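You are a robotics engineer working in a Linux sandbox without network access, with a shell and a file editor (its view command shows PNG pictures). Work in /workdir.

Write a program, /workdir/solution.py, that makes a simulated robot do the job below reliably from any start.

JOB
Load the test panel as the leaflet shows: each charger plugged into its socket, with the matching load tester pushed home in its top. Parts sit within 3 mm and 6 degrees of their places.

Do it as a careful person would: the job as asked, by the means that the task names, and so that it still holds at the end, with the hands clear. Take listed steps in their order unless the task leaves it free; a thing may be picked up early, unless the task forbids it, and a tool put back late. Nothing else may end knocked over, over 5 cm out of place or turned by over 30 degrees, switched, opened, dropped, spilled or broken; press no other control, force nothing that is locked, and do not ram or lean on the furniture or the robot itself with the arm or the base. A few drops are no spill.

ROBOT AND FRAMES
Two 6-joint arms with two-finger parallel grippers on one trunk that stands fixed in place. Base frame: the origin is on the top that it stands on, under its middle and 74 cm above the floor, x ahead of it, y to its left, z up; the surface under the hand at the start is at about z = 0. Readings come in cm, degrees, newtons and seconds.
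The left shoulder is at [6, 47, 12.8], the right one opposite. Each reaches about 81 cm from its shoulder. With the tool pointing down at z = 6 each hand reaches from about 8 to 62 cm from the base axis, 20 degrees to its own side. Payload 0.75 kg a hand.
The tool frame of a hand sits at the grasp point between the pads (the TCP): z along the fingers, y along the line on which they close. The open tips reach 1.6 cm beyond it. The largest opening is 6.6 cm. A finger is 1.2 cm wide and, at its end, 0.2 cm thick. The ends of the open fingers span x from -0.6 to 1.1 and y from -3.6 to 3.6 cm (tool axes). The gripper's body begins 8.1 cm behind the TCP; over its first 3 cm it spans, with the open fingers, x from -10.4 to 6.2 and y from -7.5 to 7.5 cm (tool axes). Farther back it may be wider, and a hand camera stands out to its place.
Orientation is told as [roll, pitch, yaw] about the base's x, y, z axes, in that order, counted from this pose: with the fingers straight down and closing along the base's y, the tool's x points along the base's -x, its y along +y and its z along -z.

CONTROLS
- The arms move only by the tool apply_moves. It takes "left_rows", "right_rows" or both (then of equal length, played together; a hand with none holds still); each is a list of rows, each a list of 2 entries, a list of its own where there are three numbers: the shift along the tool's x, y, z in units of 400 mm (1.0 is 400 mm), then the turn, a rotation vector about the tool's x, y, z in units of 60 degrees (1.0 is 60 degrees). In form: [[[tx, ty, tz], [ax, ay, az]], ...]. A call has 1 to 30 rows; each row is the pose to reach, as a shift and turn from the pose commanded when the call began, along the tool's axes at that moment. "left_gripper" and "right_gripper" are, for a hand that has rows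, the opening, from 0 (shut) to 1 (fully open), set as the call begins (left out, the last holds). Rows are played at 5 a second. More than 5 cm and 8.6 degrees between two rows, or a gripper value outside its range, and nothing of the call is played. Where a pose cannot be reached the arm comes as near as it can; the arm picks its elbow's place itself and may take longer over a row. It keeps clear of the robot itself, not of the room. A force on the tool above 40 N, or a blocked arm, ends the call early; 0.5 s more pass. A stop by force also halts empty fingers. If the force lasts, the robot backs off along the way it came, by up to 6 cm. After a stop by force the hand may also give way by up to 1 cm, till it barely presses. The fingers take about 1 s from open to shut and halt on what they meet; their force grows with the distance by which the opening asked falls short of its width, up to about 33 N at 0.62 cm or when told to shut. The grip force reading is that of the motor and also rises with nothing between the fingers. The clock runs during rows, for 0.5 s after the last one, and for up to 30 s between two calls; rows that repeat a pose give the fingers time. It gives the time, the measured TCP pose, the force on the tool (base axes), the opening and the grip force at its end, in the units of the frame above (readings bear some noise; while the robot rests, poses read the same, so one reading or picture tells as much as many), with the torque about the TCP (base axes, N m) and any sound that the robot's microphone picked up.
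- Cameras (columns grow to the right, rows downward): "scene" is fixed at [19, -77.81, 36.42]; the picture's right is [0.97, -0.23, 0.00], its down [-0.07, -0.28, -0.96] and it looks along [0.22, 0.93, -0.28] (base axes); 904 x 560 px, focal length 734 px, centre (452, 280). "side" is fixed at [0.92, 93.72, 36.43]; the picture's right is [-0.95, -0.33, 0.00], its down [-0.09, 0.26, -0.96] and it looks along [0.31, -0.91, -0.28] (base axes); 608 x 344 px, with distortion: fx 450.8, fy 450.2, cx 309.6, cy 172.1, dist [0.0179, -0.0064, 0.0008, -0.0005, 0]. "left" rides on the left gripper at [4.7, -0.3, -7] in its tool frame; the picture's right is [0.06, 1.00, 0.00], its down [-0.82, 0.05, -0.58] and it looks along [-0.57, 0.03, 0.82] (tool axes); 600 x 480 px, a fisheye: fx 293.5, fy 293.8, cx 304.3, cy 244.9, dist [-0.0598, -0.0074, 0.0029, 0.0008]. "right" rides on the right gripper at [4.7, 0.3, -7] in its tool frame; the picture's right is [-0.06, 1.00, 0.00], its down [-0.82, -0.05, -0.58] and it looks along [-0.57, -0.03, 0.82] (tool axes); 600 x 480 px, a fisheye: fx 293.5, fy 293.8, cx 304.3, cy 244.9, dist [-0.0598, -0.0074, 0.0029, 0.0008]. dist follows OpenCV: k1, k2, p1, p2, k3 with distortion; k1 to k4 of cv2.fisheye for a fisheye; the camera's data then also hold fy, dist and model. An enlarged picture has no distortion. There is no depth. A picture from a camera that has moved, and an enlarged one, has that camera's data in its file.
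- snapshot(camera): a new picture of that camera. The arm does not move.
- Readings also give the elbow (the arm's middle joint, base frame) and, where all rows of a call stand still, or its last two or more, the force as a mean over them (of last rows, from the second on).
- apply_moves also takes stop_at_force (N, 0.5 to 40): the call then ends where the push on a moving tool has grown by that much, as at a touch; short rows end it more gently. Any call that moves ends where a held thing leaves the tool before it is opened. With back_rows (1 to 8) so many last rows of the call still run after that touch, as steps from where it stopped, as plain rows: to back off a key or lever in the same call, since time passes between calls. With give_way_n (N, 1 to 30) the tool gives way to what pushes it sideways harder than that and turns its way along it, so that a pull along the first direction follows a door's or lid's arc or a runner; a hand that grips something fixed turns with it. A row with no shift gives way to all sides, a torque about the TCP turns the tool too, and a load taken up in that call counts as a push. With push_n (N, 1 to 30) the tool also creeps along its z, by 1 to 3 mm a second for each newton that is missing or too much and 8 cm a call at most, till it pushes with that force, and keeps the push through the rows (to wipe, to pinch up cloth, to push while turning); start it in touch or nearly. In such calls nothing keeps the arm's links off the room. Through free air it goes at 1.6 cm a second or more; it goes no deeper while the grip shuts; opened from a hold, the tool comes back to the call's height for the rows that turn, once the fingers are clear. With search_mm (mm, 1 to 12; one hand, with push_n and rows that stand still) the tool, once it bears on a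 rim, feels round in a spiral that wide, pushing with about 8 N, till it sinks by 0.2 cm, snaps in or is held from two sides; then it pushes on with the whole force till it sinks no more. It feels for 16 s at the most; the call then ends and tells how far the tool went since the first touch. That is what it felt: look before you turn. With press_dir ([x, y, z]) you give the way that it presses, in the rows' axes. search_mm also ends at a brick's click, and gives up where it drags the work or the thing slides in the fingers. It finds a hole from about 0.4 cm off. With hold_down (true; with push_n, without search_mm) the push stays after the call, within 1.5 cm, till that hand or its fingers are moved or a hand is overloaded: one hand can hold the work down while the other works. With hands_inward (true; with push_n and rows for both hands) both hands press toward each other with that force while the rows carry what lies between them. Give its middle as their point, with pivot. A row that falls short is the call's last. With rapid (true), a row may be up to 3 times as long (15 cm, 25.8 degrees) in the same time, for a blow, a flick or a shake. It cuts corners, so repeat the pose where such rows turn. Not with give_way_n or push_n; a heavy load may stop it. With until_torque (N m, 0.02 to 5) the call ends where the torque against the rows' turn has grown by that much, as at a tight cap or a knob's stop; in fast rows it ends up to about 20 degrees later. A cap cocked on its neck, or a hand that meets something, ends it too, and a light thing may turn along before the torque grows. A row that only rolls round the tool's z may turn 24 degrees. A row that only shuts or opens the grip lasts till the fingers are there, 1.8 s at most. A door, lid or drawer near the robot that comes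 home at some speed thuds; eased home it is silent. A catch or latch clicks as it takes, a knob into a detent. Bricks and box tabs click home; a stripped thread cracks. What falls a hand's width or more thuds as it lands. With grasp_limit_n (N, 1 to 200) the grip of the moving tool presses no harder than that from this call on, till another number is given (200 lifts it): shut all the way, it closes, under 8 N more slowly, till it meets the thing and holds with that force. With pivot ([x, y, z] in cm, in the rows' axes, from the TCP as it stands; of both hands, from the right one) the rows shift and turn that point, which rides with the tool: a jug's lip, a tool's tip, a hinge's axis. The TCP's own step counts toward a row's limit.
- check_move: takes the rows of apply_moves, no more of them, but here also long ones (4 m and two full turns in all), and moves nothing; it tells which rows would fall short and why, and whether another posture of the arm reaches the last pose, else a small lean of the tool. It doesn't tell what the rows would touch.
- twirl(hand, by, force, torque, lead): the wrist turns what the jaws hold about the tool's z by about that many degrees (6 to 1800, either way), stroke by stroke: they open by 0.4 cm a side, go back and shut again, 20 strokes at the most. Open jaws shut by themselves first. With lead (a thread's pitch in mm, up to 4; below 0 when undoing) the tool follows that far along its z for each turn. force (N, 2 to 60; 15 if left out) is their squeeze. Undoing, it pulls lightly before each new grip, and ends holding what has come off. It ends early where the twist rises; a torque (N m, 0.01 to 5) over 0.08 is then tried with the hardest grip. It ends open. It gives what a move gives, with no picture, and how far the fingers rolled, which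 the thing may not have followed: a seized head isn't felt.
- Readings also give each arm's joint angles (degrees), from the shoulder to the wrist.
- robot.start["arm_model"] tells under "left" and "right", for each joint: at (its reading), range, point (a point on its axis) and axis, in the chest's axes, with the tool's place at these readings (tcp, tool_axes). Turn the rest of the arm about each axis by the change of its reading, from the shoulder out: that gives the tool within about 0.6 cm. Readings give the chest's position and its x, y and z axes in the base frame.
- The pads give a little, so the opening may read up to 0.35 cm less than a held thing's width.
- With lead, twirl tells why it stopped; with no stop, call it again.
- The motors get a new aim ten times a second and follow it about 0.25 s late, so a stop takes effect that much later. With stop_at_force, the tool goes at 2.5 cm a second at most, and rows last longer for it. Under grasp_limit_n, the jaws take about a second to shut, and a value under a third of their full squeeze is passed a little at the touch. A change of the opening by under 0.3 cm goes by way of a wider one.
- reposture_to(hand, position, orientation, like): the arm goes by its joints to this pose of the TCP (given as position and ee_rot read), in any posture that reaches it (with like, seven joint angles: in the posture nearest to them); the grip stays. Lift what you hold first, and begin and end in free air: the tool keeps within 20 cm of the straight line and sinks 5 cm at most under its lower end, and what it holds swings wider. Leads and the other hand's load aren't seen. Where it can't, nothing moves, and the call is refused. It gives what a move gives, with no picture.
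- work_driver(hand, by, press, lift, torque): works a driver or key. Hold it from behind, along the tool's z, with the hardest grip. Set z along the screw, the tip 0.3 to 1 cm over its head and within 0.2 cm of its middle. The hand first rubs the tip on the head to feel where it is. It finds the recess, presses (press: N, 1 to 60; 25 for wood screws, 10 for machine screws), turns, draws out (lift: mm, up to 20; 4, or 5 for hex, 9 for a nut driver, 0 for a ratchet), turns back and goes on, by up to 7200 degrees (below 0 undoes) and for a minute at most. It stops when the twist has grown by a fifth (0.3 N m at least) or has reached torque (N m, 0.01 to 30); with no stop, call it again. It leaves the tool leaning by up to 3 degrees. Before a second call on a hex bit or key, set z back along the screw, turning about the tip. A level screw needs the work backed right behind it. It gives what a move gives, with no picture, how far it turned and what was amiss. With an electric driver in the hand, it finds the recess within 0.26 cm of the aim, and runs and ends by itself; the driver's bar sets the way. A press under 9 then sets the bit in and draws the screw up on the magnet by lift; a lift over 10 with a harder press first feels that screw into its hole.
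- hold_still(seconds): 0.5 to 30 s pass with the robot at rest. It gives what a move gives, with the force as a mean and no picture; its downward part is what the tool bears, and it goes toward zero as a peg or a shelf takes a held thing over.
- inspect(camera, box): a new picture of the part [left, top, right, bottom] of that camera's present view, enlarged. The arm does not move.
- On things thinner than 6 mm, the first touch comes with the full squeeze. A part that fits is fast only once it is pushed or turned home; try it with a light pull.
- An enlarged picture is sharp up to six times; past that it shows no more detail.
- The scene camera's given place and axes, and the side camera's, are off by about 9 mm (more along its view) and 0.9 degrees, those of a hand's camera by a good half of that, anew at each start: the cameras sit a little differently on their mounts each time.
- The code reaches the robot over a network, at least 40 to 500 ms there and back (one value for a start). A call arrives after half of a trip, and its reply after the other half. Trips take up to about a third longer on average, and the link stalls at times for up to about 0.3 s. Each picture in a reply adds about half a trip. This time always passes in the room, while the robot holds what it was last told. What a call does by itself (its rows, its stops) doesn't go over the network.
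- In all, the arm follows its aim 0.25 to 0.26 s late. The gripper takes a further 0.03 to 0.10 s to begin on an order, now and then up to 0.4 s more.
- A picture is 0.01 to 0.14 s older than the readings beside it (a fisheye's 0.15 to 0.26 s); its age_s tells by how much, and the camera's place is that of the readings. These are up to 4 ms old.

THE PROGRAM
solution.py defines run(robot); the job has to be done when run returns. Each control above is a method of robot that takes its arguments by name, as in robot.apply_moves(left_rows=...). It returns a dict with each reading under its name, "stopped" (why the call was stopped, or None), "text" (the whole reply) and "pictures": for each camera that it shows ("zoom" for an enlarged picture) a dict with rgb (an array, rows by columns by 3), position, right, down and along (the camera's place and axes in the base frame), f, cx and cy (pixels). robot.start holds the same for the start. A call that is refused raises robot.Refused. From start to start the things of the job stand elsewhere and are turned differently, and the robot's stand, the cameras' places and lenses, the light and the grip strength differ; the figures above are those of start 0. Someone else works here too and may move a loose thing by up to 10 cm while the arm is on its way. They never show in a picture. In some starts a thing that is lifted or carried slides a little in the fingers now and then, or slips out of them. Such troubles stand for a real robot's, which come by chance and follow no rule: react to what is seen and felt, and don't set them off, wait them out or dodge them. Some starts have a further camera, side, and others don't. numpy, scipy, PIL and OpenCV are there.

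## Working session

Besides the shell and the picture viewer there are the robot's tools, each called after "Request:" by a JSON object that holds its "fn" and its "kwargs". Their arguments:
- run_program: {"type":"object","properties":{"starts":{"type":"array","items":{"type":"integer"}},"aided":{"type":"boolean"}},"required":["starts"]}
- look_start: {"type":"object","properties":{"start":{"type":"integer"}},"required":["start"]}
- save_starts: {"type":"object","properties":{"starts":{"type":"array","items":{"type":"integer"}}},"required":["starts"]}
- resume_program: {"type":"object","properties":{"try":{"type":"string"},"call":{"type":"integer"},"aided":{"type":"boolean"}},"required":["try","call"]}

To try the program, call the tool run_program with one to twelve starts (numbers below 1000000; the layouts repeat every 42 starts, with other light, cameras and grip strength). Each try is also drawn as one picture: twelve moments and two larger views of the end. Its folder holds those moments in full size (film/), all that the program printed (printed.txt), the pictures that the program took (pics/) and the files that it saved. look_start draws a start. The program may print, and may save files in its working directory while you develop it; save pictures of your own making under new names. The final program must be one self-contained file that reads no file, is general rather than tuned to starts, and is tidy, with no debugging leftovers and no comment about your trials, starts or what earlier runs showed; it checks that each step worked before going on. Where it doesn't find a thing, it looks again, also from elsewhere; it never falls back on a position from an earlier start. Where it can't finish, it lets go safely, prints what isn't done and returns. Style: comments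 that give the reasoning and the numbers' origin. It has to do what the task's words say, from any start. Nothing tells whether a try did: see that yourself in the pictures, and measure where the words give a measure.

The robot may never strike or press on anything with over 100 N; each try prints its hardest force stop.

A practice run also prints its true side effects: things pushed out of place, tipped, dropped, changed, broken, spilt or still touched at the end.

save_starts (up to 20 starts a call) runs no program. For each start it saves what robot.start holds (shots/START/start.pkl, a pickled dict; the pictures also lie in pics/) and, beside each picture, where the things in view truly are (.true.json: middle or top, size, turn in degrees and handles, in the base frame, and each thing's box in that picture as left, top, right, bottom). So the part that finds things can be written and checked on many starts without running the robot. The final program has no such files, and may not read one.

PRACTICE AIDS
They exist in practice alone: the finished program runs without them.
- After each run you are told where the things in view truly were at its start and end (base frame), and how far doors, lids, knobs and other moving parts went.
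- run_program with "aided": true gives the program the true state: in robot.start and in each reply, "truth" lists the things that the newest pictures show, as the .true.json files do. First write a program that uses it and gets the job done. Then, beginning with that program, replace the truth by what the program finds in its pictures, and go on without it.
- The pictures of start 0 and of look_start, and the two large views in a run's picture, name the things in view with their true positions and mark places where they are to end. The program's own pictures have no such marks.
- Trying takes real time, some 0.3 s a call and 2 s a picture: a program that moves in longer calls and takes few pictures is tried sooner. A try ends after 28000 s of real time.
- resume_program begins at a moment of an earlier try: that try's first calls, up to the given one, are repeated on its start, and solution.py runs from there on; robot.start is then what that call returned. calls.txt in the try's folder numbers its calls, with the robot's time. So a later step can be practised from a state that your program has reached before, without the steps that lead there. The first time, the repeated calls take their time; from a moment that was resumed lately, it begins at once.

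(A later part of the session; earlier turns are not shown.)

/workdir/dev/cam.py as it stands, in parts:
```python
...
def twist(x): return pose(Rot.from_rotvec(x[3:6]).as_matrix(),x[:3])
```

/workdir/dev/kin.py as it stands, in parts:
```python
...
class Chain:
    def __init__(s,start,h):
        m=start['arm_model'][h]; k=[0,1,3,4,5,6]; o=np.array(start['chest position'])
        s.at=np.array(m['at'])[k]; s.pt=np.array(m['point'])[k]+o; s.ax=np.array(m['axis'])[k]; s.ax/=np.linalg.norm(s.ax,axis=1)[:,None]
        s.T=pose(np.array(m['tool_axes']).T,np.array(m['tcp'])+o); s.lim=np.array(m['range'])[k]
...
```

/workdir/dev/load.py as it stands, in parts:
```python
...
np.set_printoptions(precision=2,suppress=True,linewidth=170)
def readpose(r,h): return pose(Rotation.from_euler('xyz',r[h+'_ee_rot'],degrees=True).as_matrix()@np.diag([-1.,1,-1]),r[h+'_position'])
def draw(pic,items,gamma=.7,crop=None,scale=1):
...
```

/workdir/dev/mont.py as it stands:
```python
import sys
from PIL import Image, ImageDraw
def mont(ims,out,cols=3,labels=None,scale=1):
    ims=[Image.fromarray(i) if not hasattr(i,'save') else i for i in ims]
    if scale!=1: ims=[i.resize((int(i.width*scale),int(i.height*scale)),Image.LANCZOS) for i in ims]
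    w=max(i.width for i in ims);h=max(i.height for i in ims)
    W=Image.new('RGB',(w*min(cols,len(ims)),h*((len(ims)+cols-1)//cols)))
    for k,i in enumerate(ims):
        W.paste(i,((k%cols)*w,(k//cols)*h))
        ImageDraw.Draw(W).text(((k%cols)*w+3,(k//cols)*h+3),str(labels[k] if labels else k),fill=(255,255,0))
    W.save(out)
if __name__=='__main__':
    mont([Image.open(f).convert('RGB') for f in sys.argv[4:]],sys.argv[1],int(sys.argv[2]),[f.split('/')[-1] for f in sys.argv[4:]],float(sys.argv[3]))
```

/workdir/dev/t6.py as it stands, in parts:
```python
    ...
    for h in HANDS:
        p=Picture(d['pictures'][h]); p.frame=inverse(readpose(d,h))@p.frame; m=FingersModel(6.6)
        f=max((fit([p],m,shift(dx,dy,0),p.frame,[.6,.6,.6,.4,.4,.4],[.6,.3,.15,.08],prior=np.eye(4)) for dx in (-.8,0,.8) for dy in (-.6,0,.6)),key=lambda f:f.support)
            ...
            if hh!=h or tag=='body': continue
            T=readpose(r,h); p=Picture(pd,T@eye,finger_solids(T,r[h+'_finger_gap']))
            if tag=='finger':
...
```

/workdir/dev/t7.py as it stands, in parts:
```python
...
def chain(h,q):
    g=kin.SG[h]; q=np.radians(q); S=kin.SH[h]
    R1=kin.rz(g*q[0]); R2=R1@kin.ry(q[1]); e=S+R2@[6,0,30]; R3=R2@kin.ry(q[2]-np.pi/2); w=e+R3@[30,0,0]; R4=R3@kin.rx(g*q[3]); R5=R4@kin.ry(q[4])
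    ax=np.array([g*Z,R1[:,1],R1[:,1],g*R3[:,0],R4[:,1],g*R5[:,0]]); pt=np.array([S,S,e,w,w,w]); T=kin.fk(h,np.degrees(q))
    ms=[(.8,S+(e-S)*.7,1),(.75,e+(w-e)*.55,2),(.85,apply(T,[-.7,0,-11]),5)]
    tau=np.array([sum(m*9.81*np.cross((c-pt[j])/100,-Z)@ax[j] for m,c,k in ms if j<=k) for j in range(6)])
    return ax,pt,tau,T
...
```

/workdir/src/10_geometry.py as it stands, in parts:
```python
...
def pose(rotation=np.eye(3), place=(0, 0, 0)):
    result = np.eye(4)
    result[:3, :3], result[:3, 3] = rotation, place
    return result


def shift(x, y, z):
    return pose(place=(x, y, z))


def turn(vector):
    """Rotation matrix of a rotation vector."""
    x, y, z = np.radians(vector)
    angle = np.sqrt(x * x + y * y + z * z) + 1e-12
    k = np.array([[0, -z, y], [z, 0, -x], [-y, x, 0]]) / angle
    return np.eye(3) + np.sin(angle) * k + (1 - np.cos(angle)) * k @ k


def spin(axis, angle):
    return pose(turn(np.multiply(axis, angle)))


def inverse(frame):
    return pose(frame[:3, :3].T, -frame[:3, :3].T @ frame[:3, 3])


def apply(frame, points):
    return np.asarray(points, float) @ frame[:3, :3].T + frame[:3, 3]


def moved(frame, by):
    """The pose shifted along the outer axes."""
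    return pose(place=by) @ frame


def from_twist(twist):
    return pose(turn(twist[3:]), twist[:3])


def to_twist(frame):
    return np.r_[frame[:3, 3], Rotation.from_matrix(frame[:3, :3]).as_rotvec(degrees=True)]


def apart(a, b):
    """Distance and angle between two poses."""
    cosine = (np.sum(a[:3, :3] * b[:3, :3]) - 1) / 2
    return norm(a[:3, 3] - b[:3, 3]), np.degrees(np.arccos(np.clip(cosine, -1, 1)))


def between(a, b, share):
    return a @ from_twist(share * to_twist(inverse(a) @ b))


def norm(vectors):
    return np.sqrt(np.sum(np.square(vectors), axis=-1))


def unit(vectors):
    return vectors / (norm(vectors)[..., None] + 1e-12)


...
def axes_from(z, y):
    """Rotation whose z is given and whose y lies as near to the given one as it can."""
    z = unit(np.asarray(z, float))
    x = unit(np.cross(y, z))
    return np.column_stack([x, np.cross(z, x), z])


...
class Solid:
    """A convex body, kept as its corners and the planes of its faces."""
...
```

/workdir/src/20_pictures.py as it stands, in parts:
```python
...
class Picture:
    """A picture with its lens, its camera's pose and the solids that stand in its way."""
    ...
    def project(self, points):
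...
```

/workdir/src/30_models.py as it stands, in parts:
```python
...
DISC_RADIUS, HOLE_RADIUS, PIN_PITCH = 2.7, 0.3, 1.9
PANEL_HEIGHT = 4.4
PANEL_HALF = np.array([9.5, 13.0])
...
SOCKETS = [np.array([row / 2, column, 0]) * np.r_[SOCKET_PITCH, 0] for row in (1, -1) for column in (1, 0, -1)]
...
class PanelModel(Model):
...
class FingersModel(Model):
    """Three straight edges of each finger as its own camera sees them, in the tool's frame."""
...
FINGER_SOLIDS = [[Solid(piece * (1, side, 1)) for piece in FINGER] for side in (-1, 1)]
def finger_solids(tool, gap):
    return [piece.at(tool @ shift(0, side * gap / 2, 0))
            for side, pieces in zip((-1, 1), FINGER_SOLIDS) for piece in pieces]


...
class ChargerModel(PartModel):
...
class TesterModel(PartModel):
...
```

View /workdir/pics/m0.png

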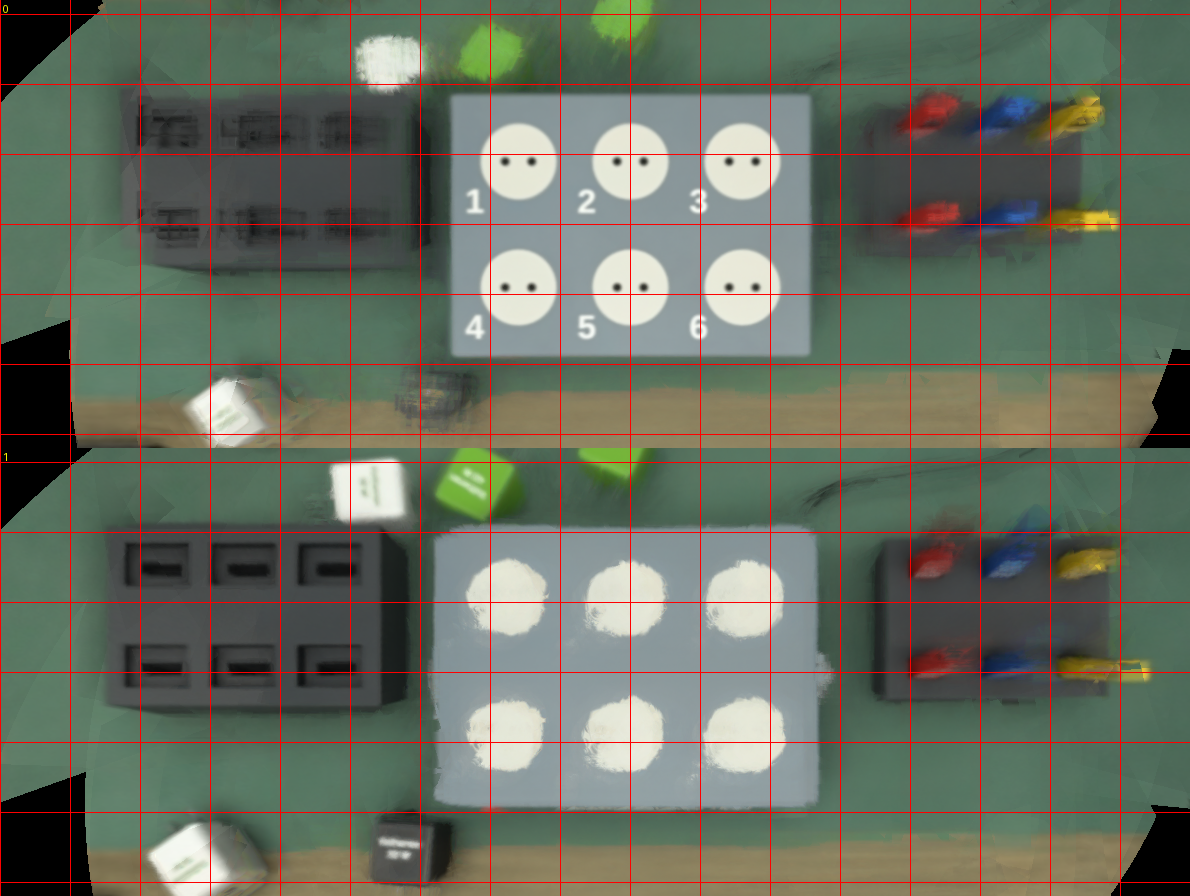

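```bash
cd /workdir; sed -i 's/^PANEL_HEIGHT = 4.4/PANEL_HEIGHT = 5.0/; s/^PANEL_HALF = .*/PANEL_HALF = np.array([9.35, 12.85])/' src/30_models.py
cat > src/40_arms.py <<'E'

# ---------------------------------------------------------------- the arms

# Link lengths as robot.start["arm_model"] gives them: the elbow lies 30 cm up and 6 cm forward of
# the shoulder, the forearm is 30 cm long, and the three wrist axes meet 20 cm behind the TCP.
UPPER_ARM, FOREARM, WRIST = np.array([6.0, 0, 30.0]), 30.0, 20.0
HAND_DOWN = np.diag([-1.0, 1.0, -1.0])
FLANGE = turn(-90 * Y) @ HAND_DOWN
# The joints' ranges less a reserve for sag. The elbow stays bent and the wrist bent one way, which
# keeps the arm off its singular postures and gives each pose exactly one set of joint angles.
JOINT_LOW = np.array([-150, -95, 24, -165, 14, -168])
JOINT_HIGH = np.array([150, 66, 168, 165, 121, 168])
OPEN = 6.6

# The gripper behind the fingers, measured in side views: rail, hand camera, the unused camera
# housing on the other side, motor and wrist.
HAND_SOLIDS = [box((-2.7, -7.5, -10.8), (2.7, 7.5, -8.1)),
               box((2.7, -1.3, -9.9), (6.3, 1.3, -6.9)),
               Solid([(x, y, z) for y in (-2.6, 2.6) for x, z in
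                      ((-10.5, -10.4), (-11.9, -12.9), (-7.6, -14.8), (-3.5, -14.0), (-3.5, -12.0))]),
               box((-4.0, -2.6, -14.5), (2.4, 2.6, -9.3)),
               box((-3.3, -3.3, -22.5), (3.3, 3.3, -14.5))]


def surface_points(solid, spacing):
    """Points spread over a solid's surface."""
    points = []
    for a, b, c in solid.points[ConvexHull(solid.points).simplices]:
        count = int(max(norm(a - b), norm(b - c), norm(c - a)) / spacing * 2) + 1
        points += [a + (b - a) * i / count + (c - a) * j / count
                   for i in range(count + 1) for j in range(count + 1 - i)]
    points = np.array(points)
    _, first = np.unique(np.floor(points / spacing), axis=0, return_index=True)
    return np.unique(np.concatenate([solid.points, points[first]]), axis=0)


HAND_POINTS = np.concatenate([surface_points(solid, size) for solid, size in zip(HAND_SOLIDS, (1.5, 1.3, 1.5, 2.5, 2.5))])
FINGER_POINTS = np.concatenate([surface_points(solid, size) for solid, size in zip(FINGER_SOLIDS[1], (0.8, 1.4))])


def finger_points(gap):
    points = FINGER_POINTS + gap / 2 * Y
    return np.concatenate([points, points * (1, -1, 1)])


def gripper_points(gap):
    return np.concatenate([finger_points(gap), HAND_POINTS])


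def gripper_solids(tool, gap):
    return finger_solids(tool, gap) + [solid.at(tool) for solid in HAND_SOLIDS]


def bar(a, b, radius):
    frame = pose(axes_from(b - a, (0.3, 0.9, 0.1)), a)
    return box((-radius, -radius, -radius), (radius, radius, norm(b - a) + radius)).at(frame)


class Chain:
    """Closed-form kinematics of one arm."""

    def __init__(self, start, hand):
        model = start["arm_model"][hand]
        self.shoulder = np.add(model["point"][1], start["chest position"])
        self.sense = np.sign(model["axis"][0][2])  # the arms' turning joints are mirrored

    def links(self, joints):
        """The elbow's place, the wrist's place and the tool's pose."""
        q = joints
        axes = turn(self.sense * q[0] * Z) @ turn(q[1] * Y)
        elbow = self.shoulder + axes @ UPPER_ARM
        axes = axes @ turn((q[2] - 90) * Y)
        wrist = elbow + FOREARM * axes[:, 0]
        axes = axes @ turn(self.sense * q[3] * X) @ turn(q[4] * Y) @ turn(self.sense * q[5] * X) @ FLANGE
        return elbow, wrist, pose(axes, wrist + WRIST * axes[:, 2])

    def forward(self, joints):
        return self.links(joints)[2]

    def solve(self, tools):
        """Joint angles for a pose or a stack of poses; beyond its reach the arm is taken as straight."""
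        wrist = tools[..., :3, 3] - WRIST * tools[..., :3, 2] - self.shoulder
        upper, crook, span = norm(UPPER_ARM), np.arctan2(UPPER_ARM[0], UPPER_ARM[2]), norm(wrist)
        swing = np.arctan2(wrist[..., 1], wrist[..., 0])
        at_shoulder = np.arccos(np.clip((upper ** 2 + span ** 2 - FOREARM ** 2) / (2 * upper * span), -1, 1))
        at_elbow = np.arccos(np.clip((upper ** 2 + FOREARM ** 2 - span ** 2) / (2 * upper * FOREARM), -1, 1))
        lean = np.arctan2(norm(wrist[..., :2]), wrist[..., 2]) - at_shoulder - crook
        bend = np.pi - at_elbow + crook
        dip = lean + bend - np.pi / 2
        ahead = np.stack([np.cos(swing) * np.cos(dip), np.sin(swing) * np.cos(dip), -np.sin(dip)], -1)
        side = np.stack([-np.sin(swing), np.cos(swing), 0 * swing], -1)
        m = np.stack([ahead, side, np.cross(ahead, side)], -2) @ tools[..., :3, :3] @ FLANGE.T
        return np.degrees(np.stack([self.sense * swing, lean, bend,
                                    self.sense * np.arctan2(m[..., 1, 0], -m[..., 2, 0]),
                                    np.arccos(np.clip(m[..., 0, 0], -1, 1)),
                                    self.sense * np.arctan2(m[..., 0, 1], m[..., 0, 2])], -1))


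class Calibration:
    """A Kalman filter for what is off at this start.

    The arms' true poses differ from their readings by a steady offset in each joint, and each hand
    camera sits a little off its mount. Every picture of the panel tells about both, and about the
    panel's place; a handful from different postures bring the model to about 1 mm.
    """

    PANEL = np.arange(24, 28)

    def __init__(self):
        self.values = np.zeros(28)
        one_arm = [1.0, 1.0, 1.0, 3.0, 2.5, 2.5] + [0.5] * 3 + [0.5] * 3
        self.covariance = np.diag(np.square(2 * one_arm + [30, 30, 0.15, 10]))

    @staticmethod
    def slots(hand):
        return np.arange(12) + 12 * HANDS.index(hand)

    def offsets(self, hand):
        return self.values[self.slots(hand)[:6]]

    def mount(self, hand):
        return from_twist(self.values[self.slots(hand)[6:]])

    def panel(self):
        x, y, z, yaw = self.values[self.PANEL]
        return pose(turn(yaw * Z), (x, y, PANEL_HEIGHT + z))

    def update(self, miss, slots, noise, gate=np.inf):
        """Take in one measurement; miss() gives its disagreement with the present values."""
        before = self.values.copy()
        for _ in range(2):
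            error = miss()
            slope = np.zeros((len(error), len(before)))
            for slot in slots:
                self.values[slot] += 0.01
                slope[:, slot] = (miss() - error) / 0.01
                self.values[slot] -= 0.01
            surprise = slope @ (self.values - before) - error
            weight = np.linalg.inv(slope @ self.covariance @ slope.T + noise)
            gain = self.covariance @ slope.T @ weight
            self.values = before + gain @ surprise
        if surprise @ weight @ surprise > gate:
            self.values = before
            return False
        self.covariance = self.covariance - gain @ slope @ self.covariance
        return True


class Arm:
    """One arm. Its callers speak of true poses; it turns them into rows and works off the sag."""

    def __init__(self, robot, hand, calibration, senses):
        self.robot, self.hand, self.calibration, self.senses = robot, hand, calibration, senses
        self.chain = Chain(robot.start, hand)
        self.aim = self.read_pose()  # the pose last commanded, in the readings' frame
        self.nominal_eye = inverse(self.aim) @ Picture(robot.start["pictures"][hand]).frame
        self.part, self.hold = None, None  # what it holds, and that thing's pose in the tool's frame

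    def reading(self, name):
        return self.senses[f"{self.hand}_{name}"]

    def read_pose(self):
        angles = Rotation.from_euler("xyz", self.reading("ee_rot"), degrees=True)
        return pose(angles.as_matrix() @ HAND_DOWN, self.reading("position"))

    @property
    def gap(self):
        return self.reading("finger_gap")

    @property
    def eye(self):
        return self.nominal_eye @ self.calibration.mount(self.hand)

    def true_joints(self, read_pose):
        return self.chain.solve(read_pose) + self.calibration.offsets(self.hand)

    @property
    def joints(self):
        return self.true_joints(self.read_pose())

    @property
    def tool(self):
        return self.chain.forward(self.joints)

    def reserve(self, joints):
        """How far the true joint angles keep from their limits."""
        read = joints - self.calibration.offsets(self.hand)
        return np.minimum(read - JOINT_LOW, JOINT_HIGH - read).min(-1)

    def solids(self, joints=None, gap=None):
        elbow, wrist, tool = self.chain.links(self.joints if joints is None else joints)
        return gripper_solids(tool, self.gap if gap is None else gap) + [
            bar(self.chain.shoulder, elbow, 3.5), bar(elbow, wrist, 3.2)]

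    def play(self, aims, **options):
        """Send commanded poses as rows. Returns why the robot stopped early, if it did."""
        for first in range(0, len(aims), 30):
            batch = aims[first:first + 30]
            twists = [to_twist(inverse(self.aim) @ aim) for aim in batch]
            rows = [[(twist[:3] / 40).tolist(), (twist[3:] / 60).tolist()] for twist in twists]
            self.senses.update(self.robot.apply_moves(**{f"{self.hand}_rows": rows}, **options))
            self.aim = batch[-1]
            if self.senses["stopped"] or "push_n" in options or apart(self.aim, self.read_pose())[0] > 4:
                self.aim = self.read_pose()  # the robot has chosen a new aim near where it is
            if self.senses["stopped"]:
                return self.senses["stopped"]
        return None

    def follow(self, route, step=3.5, rest=0, **options):
        """Go through a list of true joint angles, commanding each with the lag that is seen now."""
        lag = self.chain.solve(self.aim) - self.joints
        aims, last = [], self.joints
        for joints in route:
            count = int(np.abs(joints - last).max() / 8) + 1
            while True:
                leg = [self.chain.forward(last + (joints - last) * (i + 1) / count + lag) for i in range(count)]
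                gaps = np.array([apart(a, b) for a, b in zip((aims[-1:] or [self.aim]) + leg, leg)])
                excess = (gaps / (step, min(8.0, 4 * step))).max()
                if excess <= 1:
                    break
                count = int(count * excess) + 1
            aims, last = aims + leg, joints
        return self.play(aims + aims[-1:] * rest, **options)

    def slide(self, target, step=1.0, rest=0, **options):
        """Move the TCP in a straight line."""
        start = self.tool
        count = int(apart(start, target)[0] / step) + 1
        line = np.array([between(start, target, (i + 1) / count) for i in range(count)])
        return self.follow(self.chain.solve(line), step * 1.1, rest, **options)

    def settle(self, target, within=0.1, tries=5):
        """Correct what friction and sag leave over. Tells whether the tool got there."""
        for _ in range(tries):
            distance, angle = apart(self.tool, target)
            if distance < within and angle < 0.3 + 2 * within:
                return True
            if self.slide(target, 0.7, rest=1):
                return False
        return apart(self.tool, target)[0] < 3 * within

    def grip(self, gap, **options):
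        self.play([self.aim] * 2, **{f"{self.hand}_gripper": min(gap / OPEN, 1.0)}, **options)

    def wait(self, seconds):
        self.senses.update(self.robot.hold_still(seconds=seconds))

    def look(self, at=None, width=None):
        """A picture from this hand: the whole view, or so many cm of it round a point."""
        if at is None:
            data = self.robot.snapshot(camera=self.hand)["pictures"][self.hand]
        else:
            view = Picture(self.robot.start["pictures"][self.hand], self.tool @ self.eye)
            half = np.clip(view.focal[0] * np.arctan(width / 2 / norm(at - view.eye)), 45, 200)
            middle = np.clip(view.project(at), half + 20, view.size - half - 20)
            data = self.robot.inspect(camera=self.hand, box=[int(v) for v in np.r_[middle - half, middle + half]])
            data = data["pictures"]["zoom"]
        return self.picture(data)

    def picture(self, data):
        picture = Picture(data)
        picture.read_tool = picture.frame @ inverse(self.nominal_eye)
        picture.arm, picture.gap = self, self.gap
        self.place(picture)
        return picture

    def place(self, picture):
        """Give a picture the camera pose that the calibration now implies."""
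        picture.tool = self.chain.forward(self.true_joints(picture.read_tool))
        picture.frame = picture.tool @ self.eye
        picture.blockers = finger_solids(picture.tool, picture.gap)

    def find_mount(self, picture):
        """Calibrate the camera on its mount by where it sees its own fingers."""
        tool, camera, blockers = picture.tool, picture.frame, picture.blockers
        picture.blockers = []
        found = max((fit([picture], FingersModel(picture.gap), tool @ shift(dx, dy, 0), camera,
                         [1, 1, 1, 2, 2, 2], [0.6, 0.3, 0.15, 0.08], prior=tool)
                     for dx in (-0.8, 0, 0.8) for dy in (-0.6, 0, 0.6)), key=lambda result: result.support)
        picture.blockers = blockers
        seen = inverse(found.frame) @ camera
        if found.support > 0.5:
            self.calibration.update(lambda: to_twist(inverse(self.eye) @ seen), self.calibration.slots(self.hand)[6:],
                                    found.covariance + np.diag([0.03 ** 2] * 3 + [0.1 ** 2] * 3))
        self.place(picture)
        return found.support > 0.5

    def learn(self, picture, panel_fit, pivot):
        """Calibrate by a picture in which the panel was fitted about the given pivot."""
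        seen, pivot = (inverse(picture.frame) @ frame for frame in (panel_fit.frame, pivot))

        def miss():
            camera = self.chain.forward(self.true_joints(picture.read_tool)) @ self.eye
            return to_twist(inverse(pivot) @ inverse(camera) @ self.calibration.panel() @ inverse(seen) @ pivot)
        # What the model leaves unexplained is about 0.07 cm and 0.15 degrees.
        noise = 2 * panel_fit.covariance + np.diag([0.08 ** 2] * 3 + [0.17 ** 2] * 3)
        return self.calibration.update(miss, np.r_[self.calibration.slots(self.hand), Calibration.PANEL], noise, 60)
E
sed -i '1i import os\nos.environ["OPENBLAS_NUM_THREADS"]="1"; os.environ["OMP_NUM_THREADS"]="1"' dev/load.py; echo "cv2.setNumThreads(1)" >> dev/load.py
cat > dev/exp.py <<'E'
# helpers for the aided experiments
class Rig:
    def __init__(s,robot):
        s.robot=robot; s.cal=Calibration(); s.senses=dict(robot.start); s.n=0; s.log=[]
        s.L,s.R=[Arm(robot,h,s.cal,s.senses) for h in HANDS]
        s.th=robot.start['truth']; c=np.mean([t['centre'] for t in s.th if 'tester' in t['name']],0); s.cal.values[24:26]=c[:2]-[4,-26.5]
        s.cal.covariance[24,24]=s.cal.covariance[25,25]=.1
    def save(s,pic,items,tag):
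        from PIL import Image
        s.n+=1; Image.fromarray(draw(pic,items)).save(f'v{s.n:03d}_{tag}.png')
        s.log.append((tag,dict(pic.__dict__,arm=pic.arm.hand,rgb=pic.rgb.astype(np.uint8)),[T for m,T in items]))
    def go(s,a,T,rest=2):
        q=a.chain.solve(T); assert a.reserve(q)>-3,(a.hand,q); st=a.follow([q],rest=rest)
        if st: print('STOP',st)
    def panel(s,p,coarse=False,learn=True):
        g=s.cal.panel(); pv=pose(np.eye(3),p.tool[:3,3]); f=Fit(g)
        if coarse: f=max((fit([p],PanelModel(False),moved(g,(dx,dy,0)),pv,[2,2,2,5,5,5],[1.5,1,.5],prior=g) for dx in (-1.5,0,1.5) for dy in (-1.5,0,1.5)),key=lambda f:f.support)
        f=fit([p],PanelModel(),f.frame,pv,[2,2,2,5,5,5] if coarse else [.5,.5,.5,1,1,1],[.4,.2,.1],prior=g)
        ok=learn and f.support>.55 and p.arm.learn(p,f,pv)
        print(' panel',p.arm.hand,round(f.support,2),f.count,to_twist(inverse(pv)@f.frame@inverse(g)@pv),ok)
        return f
    def calibrate(s):
        c=s.cal.panel()[:3,3]
        for a,sg in ((s.L,1),(s.R,-1)):
            a.find_mount(a.picture(s.robot.start['pictures'][a.hand])); s.go(a,pose(HAND_DOWN,(25,sg*42,27)))
        for a,sg in ((s.L,1),(s.R,-1)):
            for az,el,roll in ((0,60,0),(50,50,-60),(-30,55,60),(20,75,120),(70,45,0)):
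                best=None
                for d in (26,32,38):
                    v=turn(Z*sg*(az+90))@turn(-el*Y)@X; cam=pose(axes_from(-v,-Z)@turn(Z*(180+roll*sg))@turn(-20*X),c+d*v); T=cam@inverse(a.eye)
                    if a.reserve(a.chain.solve(T))>0 and apply(T,HAND_POINTS)[:,2].min()>14: best=T;break
                if best is None: print('none',az,el,roll); continue
                s.go(a,best,3); s.panel(a.look(),True)
            s.go(a,pose(HAND_DOWN,(25,sg*42,27)))
        print(s.cal.values[:24].reshape(2,12),s.cal.values[24:])
    def tr(s,name,near):
        th=s.senses.get('truth') or []
        c=[t for t in th if name in t['name']]
        if not c: return None
        t=min(c,key=lambda t:norm(np.array(t['centre'])-near)); return t['centre'],t['yaw'],t['tilt']
    def say(s,a,tag,name=None):
        T=a.tool; print(tag,'t',s.senses['time_s'],T[:3,3],'zax',T[:3,2]*57.3,'F',a.reading('force'),'gap',a.gap,a.reading('gripper_force'),s.senses['stopped'] or '',s.tr(name,T[:3,3]) if name else '')
        extra=[l for l in s.senses['text'].split('\n') if not l.startswith(('left_','right_','chest','time_s','left joints','right joints'))]
        if extra: print('    ',extra)
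E
cat > solution.py <<'E'
exec(open('/workdir/dev/load.py').read()); exec(open('/workdir/dev/exp.py').read())
def run(robot):
    g=Rig(robot); g.calibrate(); L,R=g.L,g.R
    try:
        t=[t for t in g.th if 'charger' in t['name'] and t['tilt']<5][0]; m=ChargerModel(t['name'].split()[0])
        O=shift(*t['centre'])@spin(Z,(t['yaw']+90+90)%180-90)@shift(0,0,.95); G=pose(HAND_DOWN,(0.3,0,1.6))
        g.go(L,O@G@shift(0,0,-7)); print(L.settle(O@G@shift(0,0,-7)))
        p=L.look(O[:3,3],12); f=fit([p],m,O,O,[1,1,.5,2,2,5],[.8,.5,.3,.15,.1]); g.save(p,[(m,f.frame)],'pre'); print('pre',f.support,to_twist(inverse(O)@f.frame)); O=f.frame
        for d in (3,0):
            L.slide(O@G@shift(0,0,-d)); print(to_twist(inverse(O@G@shift(0,0,-d))@L.tool)); print(L.settle(O@G@shift(0,0,-d)),L.senses['time_s'])
        L.grip(0); g.say(L,'grip','charger'); L.wait(.5); g.say(L,'grip','charger'); H=inverse(L.tool)@O
        L.slide(moved(L.tool,(0,0,9))); g.say(L,'lift','charger')
        S=g.cal.panel()@shift(*SOCKETS[3])@shift(0,0,2.5)
        def servo(a,m,H,S,up,tag):
            T=moved(S,(0,0,up))@inverse(H); a.slide(T,rest=1); 
            for i in range(6):
                e=to_twist(inverse(T)@a.tool); print('   e',e)
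                if norm(e[:3])<.04: break
                a.slide(T,rest=1)
            a.wait(.5)
            for p in (a.look(),a.look((a.tool@H)[:3,3]-[0,0,2],12)):
                f=fit([p],m,p.tool@H,p.tool,[.5,.1,.5,2,5,2],[.5,.3,.15,.1]); p.blockers.append(m.body.at(f.frame)); pf=g.panel(p,learn=False); p.blockers.pop(); g.save(p,[(m,f.frame),(PanelModel(),pf.frame)],tag)
                rel=inverse(pf.frame)@f.frame; print(tag,round(f.support,2),'H',to_twist(inverse(H)@inverse(p.tool)@f.frame),'tip',apply(rel,m.tip),to_twist(rel)[3:],'centre',apply(g.cal.panel()@rel,-m.stem/2*Z),g.tr('charger',S[:3,3]))
            return inverse(p.tool)@f.frame
        g.go(L,moved(S,(0,0,7))@inverse(H)); H=servo(L,m,H,S,5,'high'); H=servo(L,m,H,S,2.4,'low')
        T=S@inverse(H)
        for up in (1.9,1.5,1.1,.7,.3,0,-.3,-.6):
            L.play([moved(L.aim,(0,0,-.4))]*3); g.say(L,'down','charger')
        for n in (10,20,30):
            L.play([L.aim]*5,push_n=n); g.say(L,f'push{n}','charger')
        for i in range(3):
            L.play([moved(L.aim,(0,0,.4))]*3); g.say(L,'pull','charger')
        L.play([L.aim]*5,push_n=25); g.say(L,f'push','charger')
        L.grip(6.6); g.say(L,'open','charger'); L.slide(moved(L.tool,(0,0,8)),rest=3); p=L.look(S[:3,3],8); f=fit([p],m,S,S,[.3,.3,.5,2,2,3],[.4,.2,.1]); g.save(p,[(m,f.frame)],'seated'); print(f.support,to_twist(inverse(S)@f.frame))
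        g.go(L,pose(HAND_DOWN,(25,42,27)))
        col={'white':'yellow','black':'red','green':'blue'}[m.colour]; t=min([t for t in g.th if col+' load' in t['name']],key=lambda t:t['centre'][0]); mt=TesterModel(col)
        O=shift(*t['centre'])@shift(0,0,.6); G=pose(HAND_DOWN,(0.3,0,1.6)); R.grip(4)
        g.go(R,O@G@shift(0,0,-5)); R.settle(O@G@shift(0,0,-5))
        p=R.look(O[:3,3],10); f=fit([p],mt,O,O,[1,1,.5,2,2,5],[.8,.5,.3,.15,.1]); g.save(p,[(mt,f.frame)],'tpre'); print('pre',f.support,to_twist(inverse(O)@f.frame)); O=f.frame
        R.slide(O@G); R.settle(O@G); R.grip(0); R.wait(.5); g.say(R,'grip','tester'); H=inverse(R.tool)@O
        R.slide(moved(R.tool,(0,0,14))); g.say(R,'lift','tester')
        g.go(R,pose(HAND_DOWN@turn(Z*-30),(24,-6,20))); c=(R.tool@H)[:3,3]
        for v in ((0,1,-.3),(-.6,1,.3)):
            cam=pose(axes_from(-np.array(v),-Z),c+22*unit(np.array(v)))@spin(X,-15); T=cam@inverse(L.eye)
            if L.reserve(L.chain.solve(T))<0: T=cam@spin(X,15)@spin(Z,180)@spin(X,-15)@inverse(L.eye)
            if apply(T,HAND_POINTS)[:,2].min()<10.5: print('low'); continue
            g.go(L,T,3); p=L.look(c-[0,0,.6],8); p.blockers+=finger_solids(R.tool,R.gap); f=fit([p],mt,R.tool@H,R.tool,[1,1,1,3,3,3],[.8,.5,.3,.15,.1]); g.save(p,[(mt,f.frame)],'side')
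        g.go(L,pose(HAND_DOWN,(25,42,27)))
    finally: pickle.dump(g.log,open('log.pkl','wb'))
E
```

```text
(no output)
```

Request:
{"fn": "run_program", "kwargs": {"starts": [7], "aided": true}}

```text
start 7: the program crashed; ended at 187 s after 92 calls; force stops 1, the hardest at 41 N; side effects: load4 is still touched; picture: runs/009_start7/film.png
truly, at the start (base frame, cm): white fast charger middle [35.5, 50.8, 1.4], turned 88.0 degrees; yellow load tester middle [30.6, -25.8, 3.8], turned -90.0 degrees; black fast charger middle [5.8, 15.2, 1.4], turned -128.0 degrees; red load tester middle [30.6, -15.2, 3.8], turned -90.0 degrees; green fast charger middle [4.6, 29.3, 1.4], turned -39.0 degrees; blue load tester middle [30.6, -20.5, 3.8], turned -90.0 degrees; green fast charger middle [37.6, 22.6, 1.4], turned 161.0 degrees; blue load tester middle [23.4, -20.5, 3.8], turned -90.0 degrees; white fast charger middle [23.4, 39.7, 4.2], turned -90.0 degrees; yellow load tester middle [23.4, -25.8, 3.8], turned -90.0 degrees; black fast charger middle [48.1, 33.9, 1.4], turned 77.0 degrees; red load tester middle [23.4, -15.2, 3.8], turned -90.0 degrees; leaflet middle [53.2, 1.9, 13.3], turned -89.0 degrees
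truly, at the end (base frame, cm): white fast charger middle [35.5, 50.8, 1.4], turned 88.0 degrees; yellow load tester middle [30.6, -25.8, 3.8], turned -90.0 degrees; black fast charger middle [5.8, 15.2, 1.4], turned -128.0 degrees; red load tester middle [30.6, -15.2, 3.8], turned -90.0 degrees; green fast charger middle [4.6, 29.3, 1.4], turned -39.0 degrees; blue load tester middle [30.6, -20.5, 3.8], turned -90.0 degrees; green fast charger middle [37.6, 22.6, 1.4], turned 161.0 degrees; blue load tester middle [23.4, -20.5, 3.8], turned -90.0 degrees; white fast charger middle [20.3, 13.5, 6.4], turned -97.0 degrees; yellow load tester middle [23.4, -6.2, 18.9], turned -61.0 degrees; black fast charger middle [48.1, 33.9, 1.4], turned 77.0 degrees; red load tester middle [23.4, -15.2, 3.8], turned -90.0 degrees; leaflet middle [53.2, 1.9, 13.3], turned -89.0 degrees
ed in row 3 (left hand): the force on the tool passed its limit at 41 N (the readings are from after the stop); the commanded pose is now the measured one']
push10 t 139.7 [19.3  13.39 10.46] zax [  1.48  -3.29 -57.19] F [-0.8, 3.3, 14.6] gap 4.3 32.4  ([18.7, 13.1, 8.4], -90.0, 1)
     ['stops so far: 1, the hardest at 41 N']
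push20 t 141.6 [19.35 13.21 10.46] zax [  1.64  -3.8  -57.15] F [-1.1, 5.5, 25.1] gap 4.3 33.2  ([18.8, 13.0, 8.4], -90.0, 1)
     ['stops so far: 1, the hardest at 41 N']
push30 t 143.5 [19.36 13.18 10.42] zax [  1.9   -4.13 -57.12] F [-1.9, 8.3, 31.8] gap 4.31 33.0  ([18.8, 12.9, 8.4], -90.0, 1)
     ['stops so far: 1, the hardest at 41 N']
pull t 145.1 [19.36 13.18 10.43] zax [  1.9   -4.23 -57.11] F [0.0, 2.5, 20.7] gap 4.31 32.1  ([18.8, 12.9, 8.4], -90.0, 1)
     ['stops so far: 1, the hardest at 41 N']
pull t 146.6 [19.36 13.18 10.44] zax [  1.91  -4.13 -57.12] F [0.8, -0.7, 9.4] gap 4.31 33.5  ([18.8, 12.9, 8.4], -90.0, 1)
     ['stops so far: 1, the hardest at 41 N']
pull t 148.1 [19.28 13.3  10.44] zax [  1.74  -3.72 -57.15] F [-0.2, -0.1, 5.8] gap 4.31 32.8  ([18.7, 13.1, 8.5], -90.0, 1)
     ['stops so far: 1, the hardest at 41 N']
push t 150.0 [19.34 13.1  10.4 ] zax [  1.99  -4.34 -57.1 ] F [-0.7, 7.5, 30.1] gap 4.31 33.4  ([18.7, 12.8, 8.4], -90.0, 1)
     ['stops so far: 1, the hardest at 41 N']
open t 151.8 [19.16 13.15  9.07] zax [  1.41  -3.14 -57.2 ] F [-0.2, 0.2, 1.4] gap 6.61 0.1  ([20.3, 13.5, 6.4], -97.0, 90)
     ['stops so far: 1, the hardest at 41 N']
0.13956625269180425 [-0.24 -0.09  0.67 -0.35  1.02 -1.43]
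pre 0.8391840018712893 [ 0.52  0.05 -0.03  0.11 -0.42  0.39]
grip t 178.5 [ 24.23 -25.83   5.86] zax [  0.52   0.37 -57.3 ] F [0.1, 0.0, 8.7] gap 2.09 33.0  ([23.4, -25.9, 3.8], -90.0, 0)
     ['stops so far: 1, the hardest at 41 N']
lift t 182.4 [ 24.09 -26.09  18.82] zax [ -0.56  -1.13 -57.29] F [-0.2, -0.5, -1.4] gap 2.09 32.9  ([23.2, -26.1, 16.7], -90.0, 2)
     ['stops so far: 1, the hardest at 41 N']
low
low
Traceback (most recent call last):
  File "solution.py", line 49, in run
    finally: pickle.dump(g.log,open('log.pkl','wb'))
             ~~~~~~~~~~~^^^^^^^^^^^^^^^^^^^^^^^^^^^^
_pickle.PicklingError: Can't pickle <class '<run_path>.Solid'>: import of module '<run_path>' failed
```

```bash
cd /workdir; d=runs/009_start7; sed -i 's/dict(pic.__dict__,arm=pic.arm.hand,/dict(pic.__dict__,arm=pic.arm.hand,blockers=[(b.points,b.planes) for b in pic.blockers],/; s/l.startswith((/l.startswith(("stops so far",/' dev/exp.py; head -58 $d/printed.txt | cut -c1-210; python3 dev/mont.py pics/m0.png 3 1 $d/v00[1-6]*.png
```

```text
 panel left 0.81 476 [-0.25  0.33  0.22 -2.28  3.63 -2.88] True
 panel left 0.82 475 [-0.07 -0.43 -0.1   2.09 -2.67  1.77] True
 panel left 0.82 454 [ 0.07  0.03 -0.   -0.29  0.45 -0.11] True
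 panel left 0.82 448 [-0.01  0.05 -0.06 -0.04  0.19 -0.13] True
 panel left 0.83 480 [-0.05  0.03 -0.04  0.05 -0.18 -0.06] True
 panel right 0.83 480 [-0.02 -0.6   0.16  0.74  2.32 -0.34] True
 panel right 0.84 480 [ 0.02 -0.12  0.04 -0.25 -0.51 -0.3 ] True
 panel right 0.83 451 [ 0.04  0.11 -0.04 -0.35  1.02  0.69] True
 panel right 0.83 458 [ 0.    0.04  0.04 -0.03  0.35  0.01] True
 panel right 0.84 480 [-0.04 -0.08  0.02  0.25 -0.16 -0.05] True
[[ 1.58  0.51 -0.25 -4.75 -1.17  4.87 -0.   -0.25 -0.5   0.33  0.08  0.07]
 [ 0.52  0.59 -0.27 -1.79 -1.24 -0.67 -0.08 -0.12  0.17  0.   -0.23  0.19]] [23.36  6.13 -0.02  0.15]
True
pre 0.7628103385128263 [ 0.57  0.25 -0.19 -0.17  0.28  0.17]
[-0.08 -0.14 -0.38  0.58 -0.85  0.17]
True 87.4
[-0.11  0.06 -0.15 -0.01  0.29 -0.11]
True 95.6
grip t 97.3 [24.14 40.01  6.42] zax [ -0.64   0.11 -57.3 ] F [0.4, -1.2, 0.4] gap 4.31 33.1  ([23.4, 39.8, 4.2], -90.0, 0)
grip t 98.8 [24.15 40.01  6.44] zax [ -0.55   0.01 -57.3 ] F [0.2, -0.4, -0.1] gap 4.31 32.8  ([23.4, 39.8, 4.2], -90.0, 0)
lift t 101.7 [24.04 40.16 15.15] zax [ -0.89   0.27 -57.29] F [0.8, -0.8, -3.2] gap 4.31 32.8  ([23.3, 39.9, 12.9], -90.0, 0)
   e [-0.02 -0.36 -0.62  0.81 -0.44  0.  ]
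   e [-0.   -0.01 -0.08  0.06  0.02 -0.03]
   e [-0.03  0.01  0.02 -0.15  0.1  -0.02]
 panel left 0.83 210 [ 0.05  0.02 -0.04  0.23 -0.11  0.02] False
high 0.52 H [-0.01  0.06  0.06  0.01 -0.53 -0.32] tip [-4.54  8.08  3.05] [-0.03 -0.32 -0.24] centre [18.78 14.2  11.48] ([18.4, 14.1, 11.7], -90.0, 0)
 panel left 0.84 104 [ 0.04  0.02 -0.01  0.23 -0.12 -0.03] False
high 0.56 H [ 0.02  0.07  0.06 -0.01  0.36 -0.26] tip [-4.59  8.1   3.02] [-0.03  0.6  -0.12] centre [18.79 14.22 11.44] ([18.4, 14.1, 11.7], -90.0, 0)
   e [-0.04  0.05 -0.08  0.06  0.39  0.02]
   e [-0.03  0.05  0.04 -0.07 -0.12  0.06]
   e [-0.01  0.07  0.08 -0.07 -0.12  0.07]
   e [-0.    0.06  0.1  -0.18 -0.03  0.07]
   e [ 0.08  0.03  0.11 -0.09  0.18 -0.04]
   e [-0.02  0.11  0.12 -0.28  0.16 -0.24]
 panel left 0.83 205 [ 0.04  0.04 -0.08  0.04 -0.22  0.08] False
low 0.41 H [-0.1   0.01 -0.    0.63  4.26  0.27] tip [-5.02  8.06  0.47] [0.79 4.53 0.45] centre [18.6  14.13  8.89] ([18.4, 14.0, 9.0], -90.0, 1)
 panel left 0.84 97 [ 0.06  0.06 -0.03 -0.01 -0.03 -0.02] False
low 0.58 H [ 0.    0.   -0.   -0.06 -0.6   0.19] tip [-4.54  7.97  0.42] [ 0.16 -0.53  0.47] centre [18.77 14.07  8.85] ([18.4, 14.0, 9.0], -90.0, 1)
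down t 127.0 [19.02 13.94 11.13] zax [  0.2    0.03 -57.3 ] F [0.2, 1.4, 0.3] gap 4.31 33.0  ([18.4, 13.8, 8.9], -90.0, 1)
down t 128.6 [19.05 13.84 10.89] zax [  0.28  -0.08 -57.3 ] F [0.4, 0.4, 1.1] gap 4.31 33.0  ([18.5, 13.7, 8.7], -90.0, 1)
down t 130.2 [19.07 13.77 10.62] zax [  0.36  -0.2  -57.3 ] F [0.1, 0.2, 10.1] gap 4.31 32.6  ([18.5, 13.6, 8.4], -90.0, 1)
down t 131.7 [19.07 13.78 10.61] zax [  0.43  -0.5  -57.3 ] F [-1.4, 3.6, 19.0] gap 4.31 32.6  ([18.5, 13.6, 8.4], -90.0, 1)
down t 133.3 [19.06 13.76 10.6 ] zax [  0.6   -0.82 -57.29] F [-2.0, 5.7, 25.1] gap 4.31 32.8  ([18.5, 13.6, 8.4], -90.0, 1)
down t 134.8 [19.07 13.77 10.58] zax [  0.66  -1.22 -57.28] F [-1.5, 7.6, 29.8] gap 4.31 32.8  ([18.5, 13.6, 8.4], -90.0, 1)
down t 136.3 [19.17 13.56 10.55] zax [  1.    -1.95 -57.26] F [-2.2, 6.2, 34.8] gap 4.29 32.6  ([18.6, 13.4, 8.4], -90.0, 1)
down t 137.7 [19.27 13.53 10.49] zax [  1.16  -2.46 -57.24] F [-0.5, 1.4, 3.9] gap 4.3 33.3 stopped in row 3 (left hand): the force on the tool passed its limit at 41 N (the readings are from after the stop); t
     ['stops so far: 1, the hardest at 41 N', 'stopped in row 3 (left hand): the force on the tool passed its limit at 41 N (the readings are from after the stop); the commanded pose is now the measured one']
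push10 t 139.7 [19.3  13.39 10.46] zax [  1.48  -3.29 -57.19] F [-0.8, 3.3, 14.6] gap 4.3 32.4  ([18.7, 13.1, 8.4], -90.0, 1)
     ['stops so far: 1, the hardest at 41 N']
push20 t 141.6 [19.35 13.21 10.46] zax [  1.64  -3.8  -57.15] F [-1.1, 5.5, 25.1] gap 4.3 33.2  ([18.8, 13.0, 8.4], -90.0, 1)
     ['stops so far: 1, the hardest at 41 N']
push30 t 143.5 [19.36 13.18 10.42] zax [  1.9   -4.13 -57.12] F [-1.9, 8.3, 31.8] gap 4.31 33.0  ([18.8, 12.9, 8.4], -90.0, 1)
     ['stops so far: 1, the hardest at 41 N']
pull t 145.1 [19.36 13.18 10.43] zax [  1.9   -4.23 -57.11] F [0.0, 2.5, 20.7] gap 4.31 32.1  ([18.8, 12.9, 8.4], -90.0, 1)
     ['stops so far: 1, the hardest at 41 N']
pull t 146.6 [19.36 13.18 10.44] zax [  1.91  -4.13 -57.12] F [0.8, -0.7, 9.4] gap 4.31 33.5  ([18.8, 12.9, 8.4], -90.0, 1)
     ['stops so far: 1, the hardest at 41 N']
pull t 148.1 [19.28 13.3  10.44] zax [  1.74  -3.72 -57.15] F [-0.2, -0.1, 5.8] gap 4.31 32.8  ([18.7, 13.1, 8.5], -90.0, 1)
```

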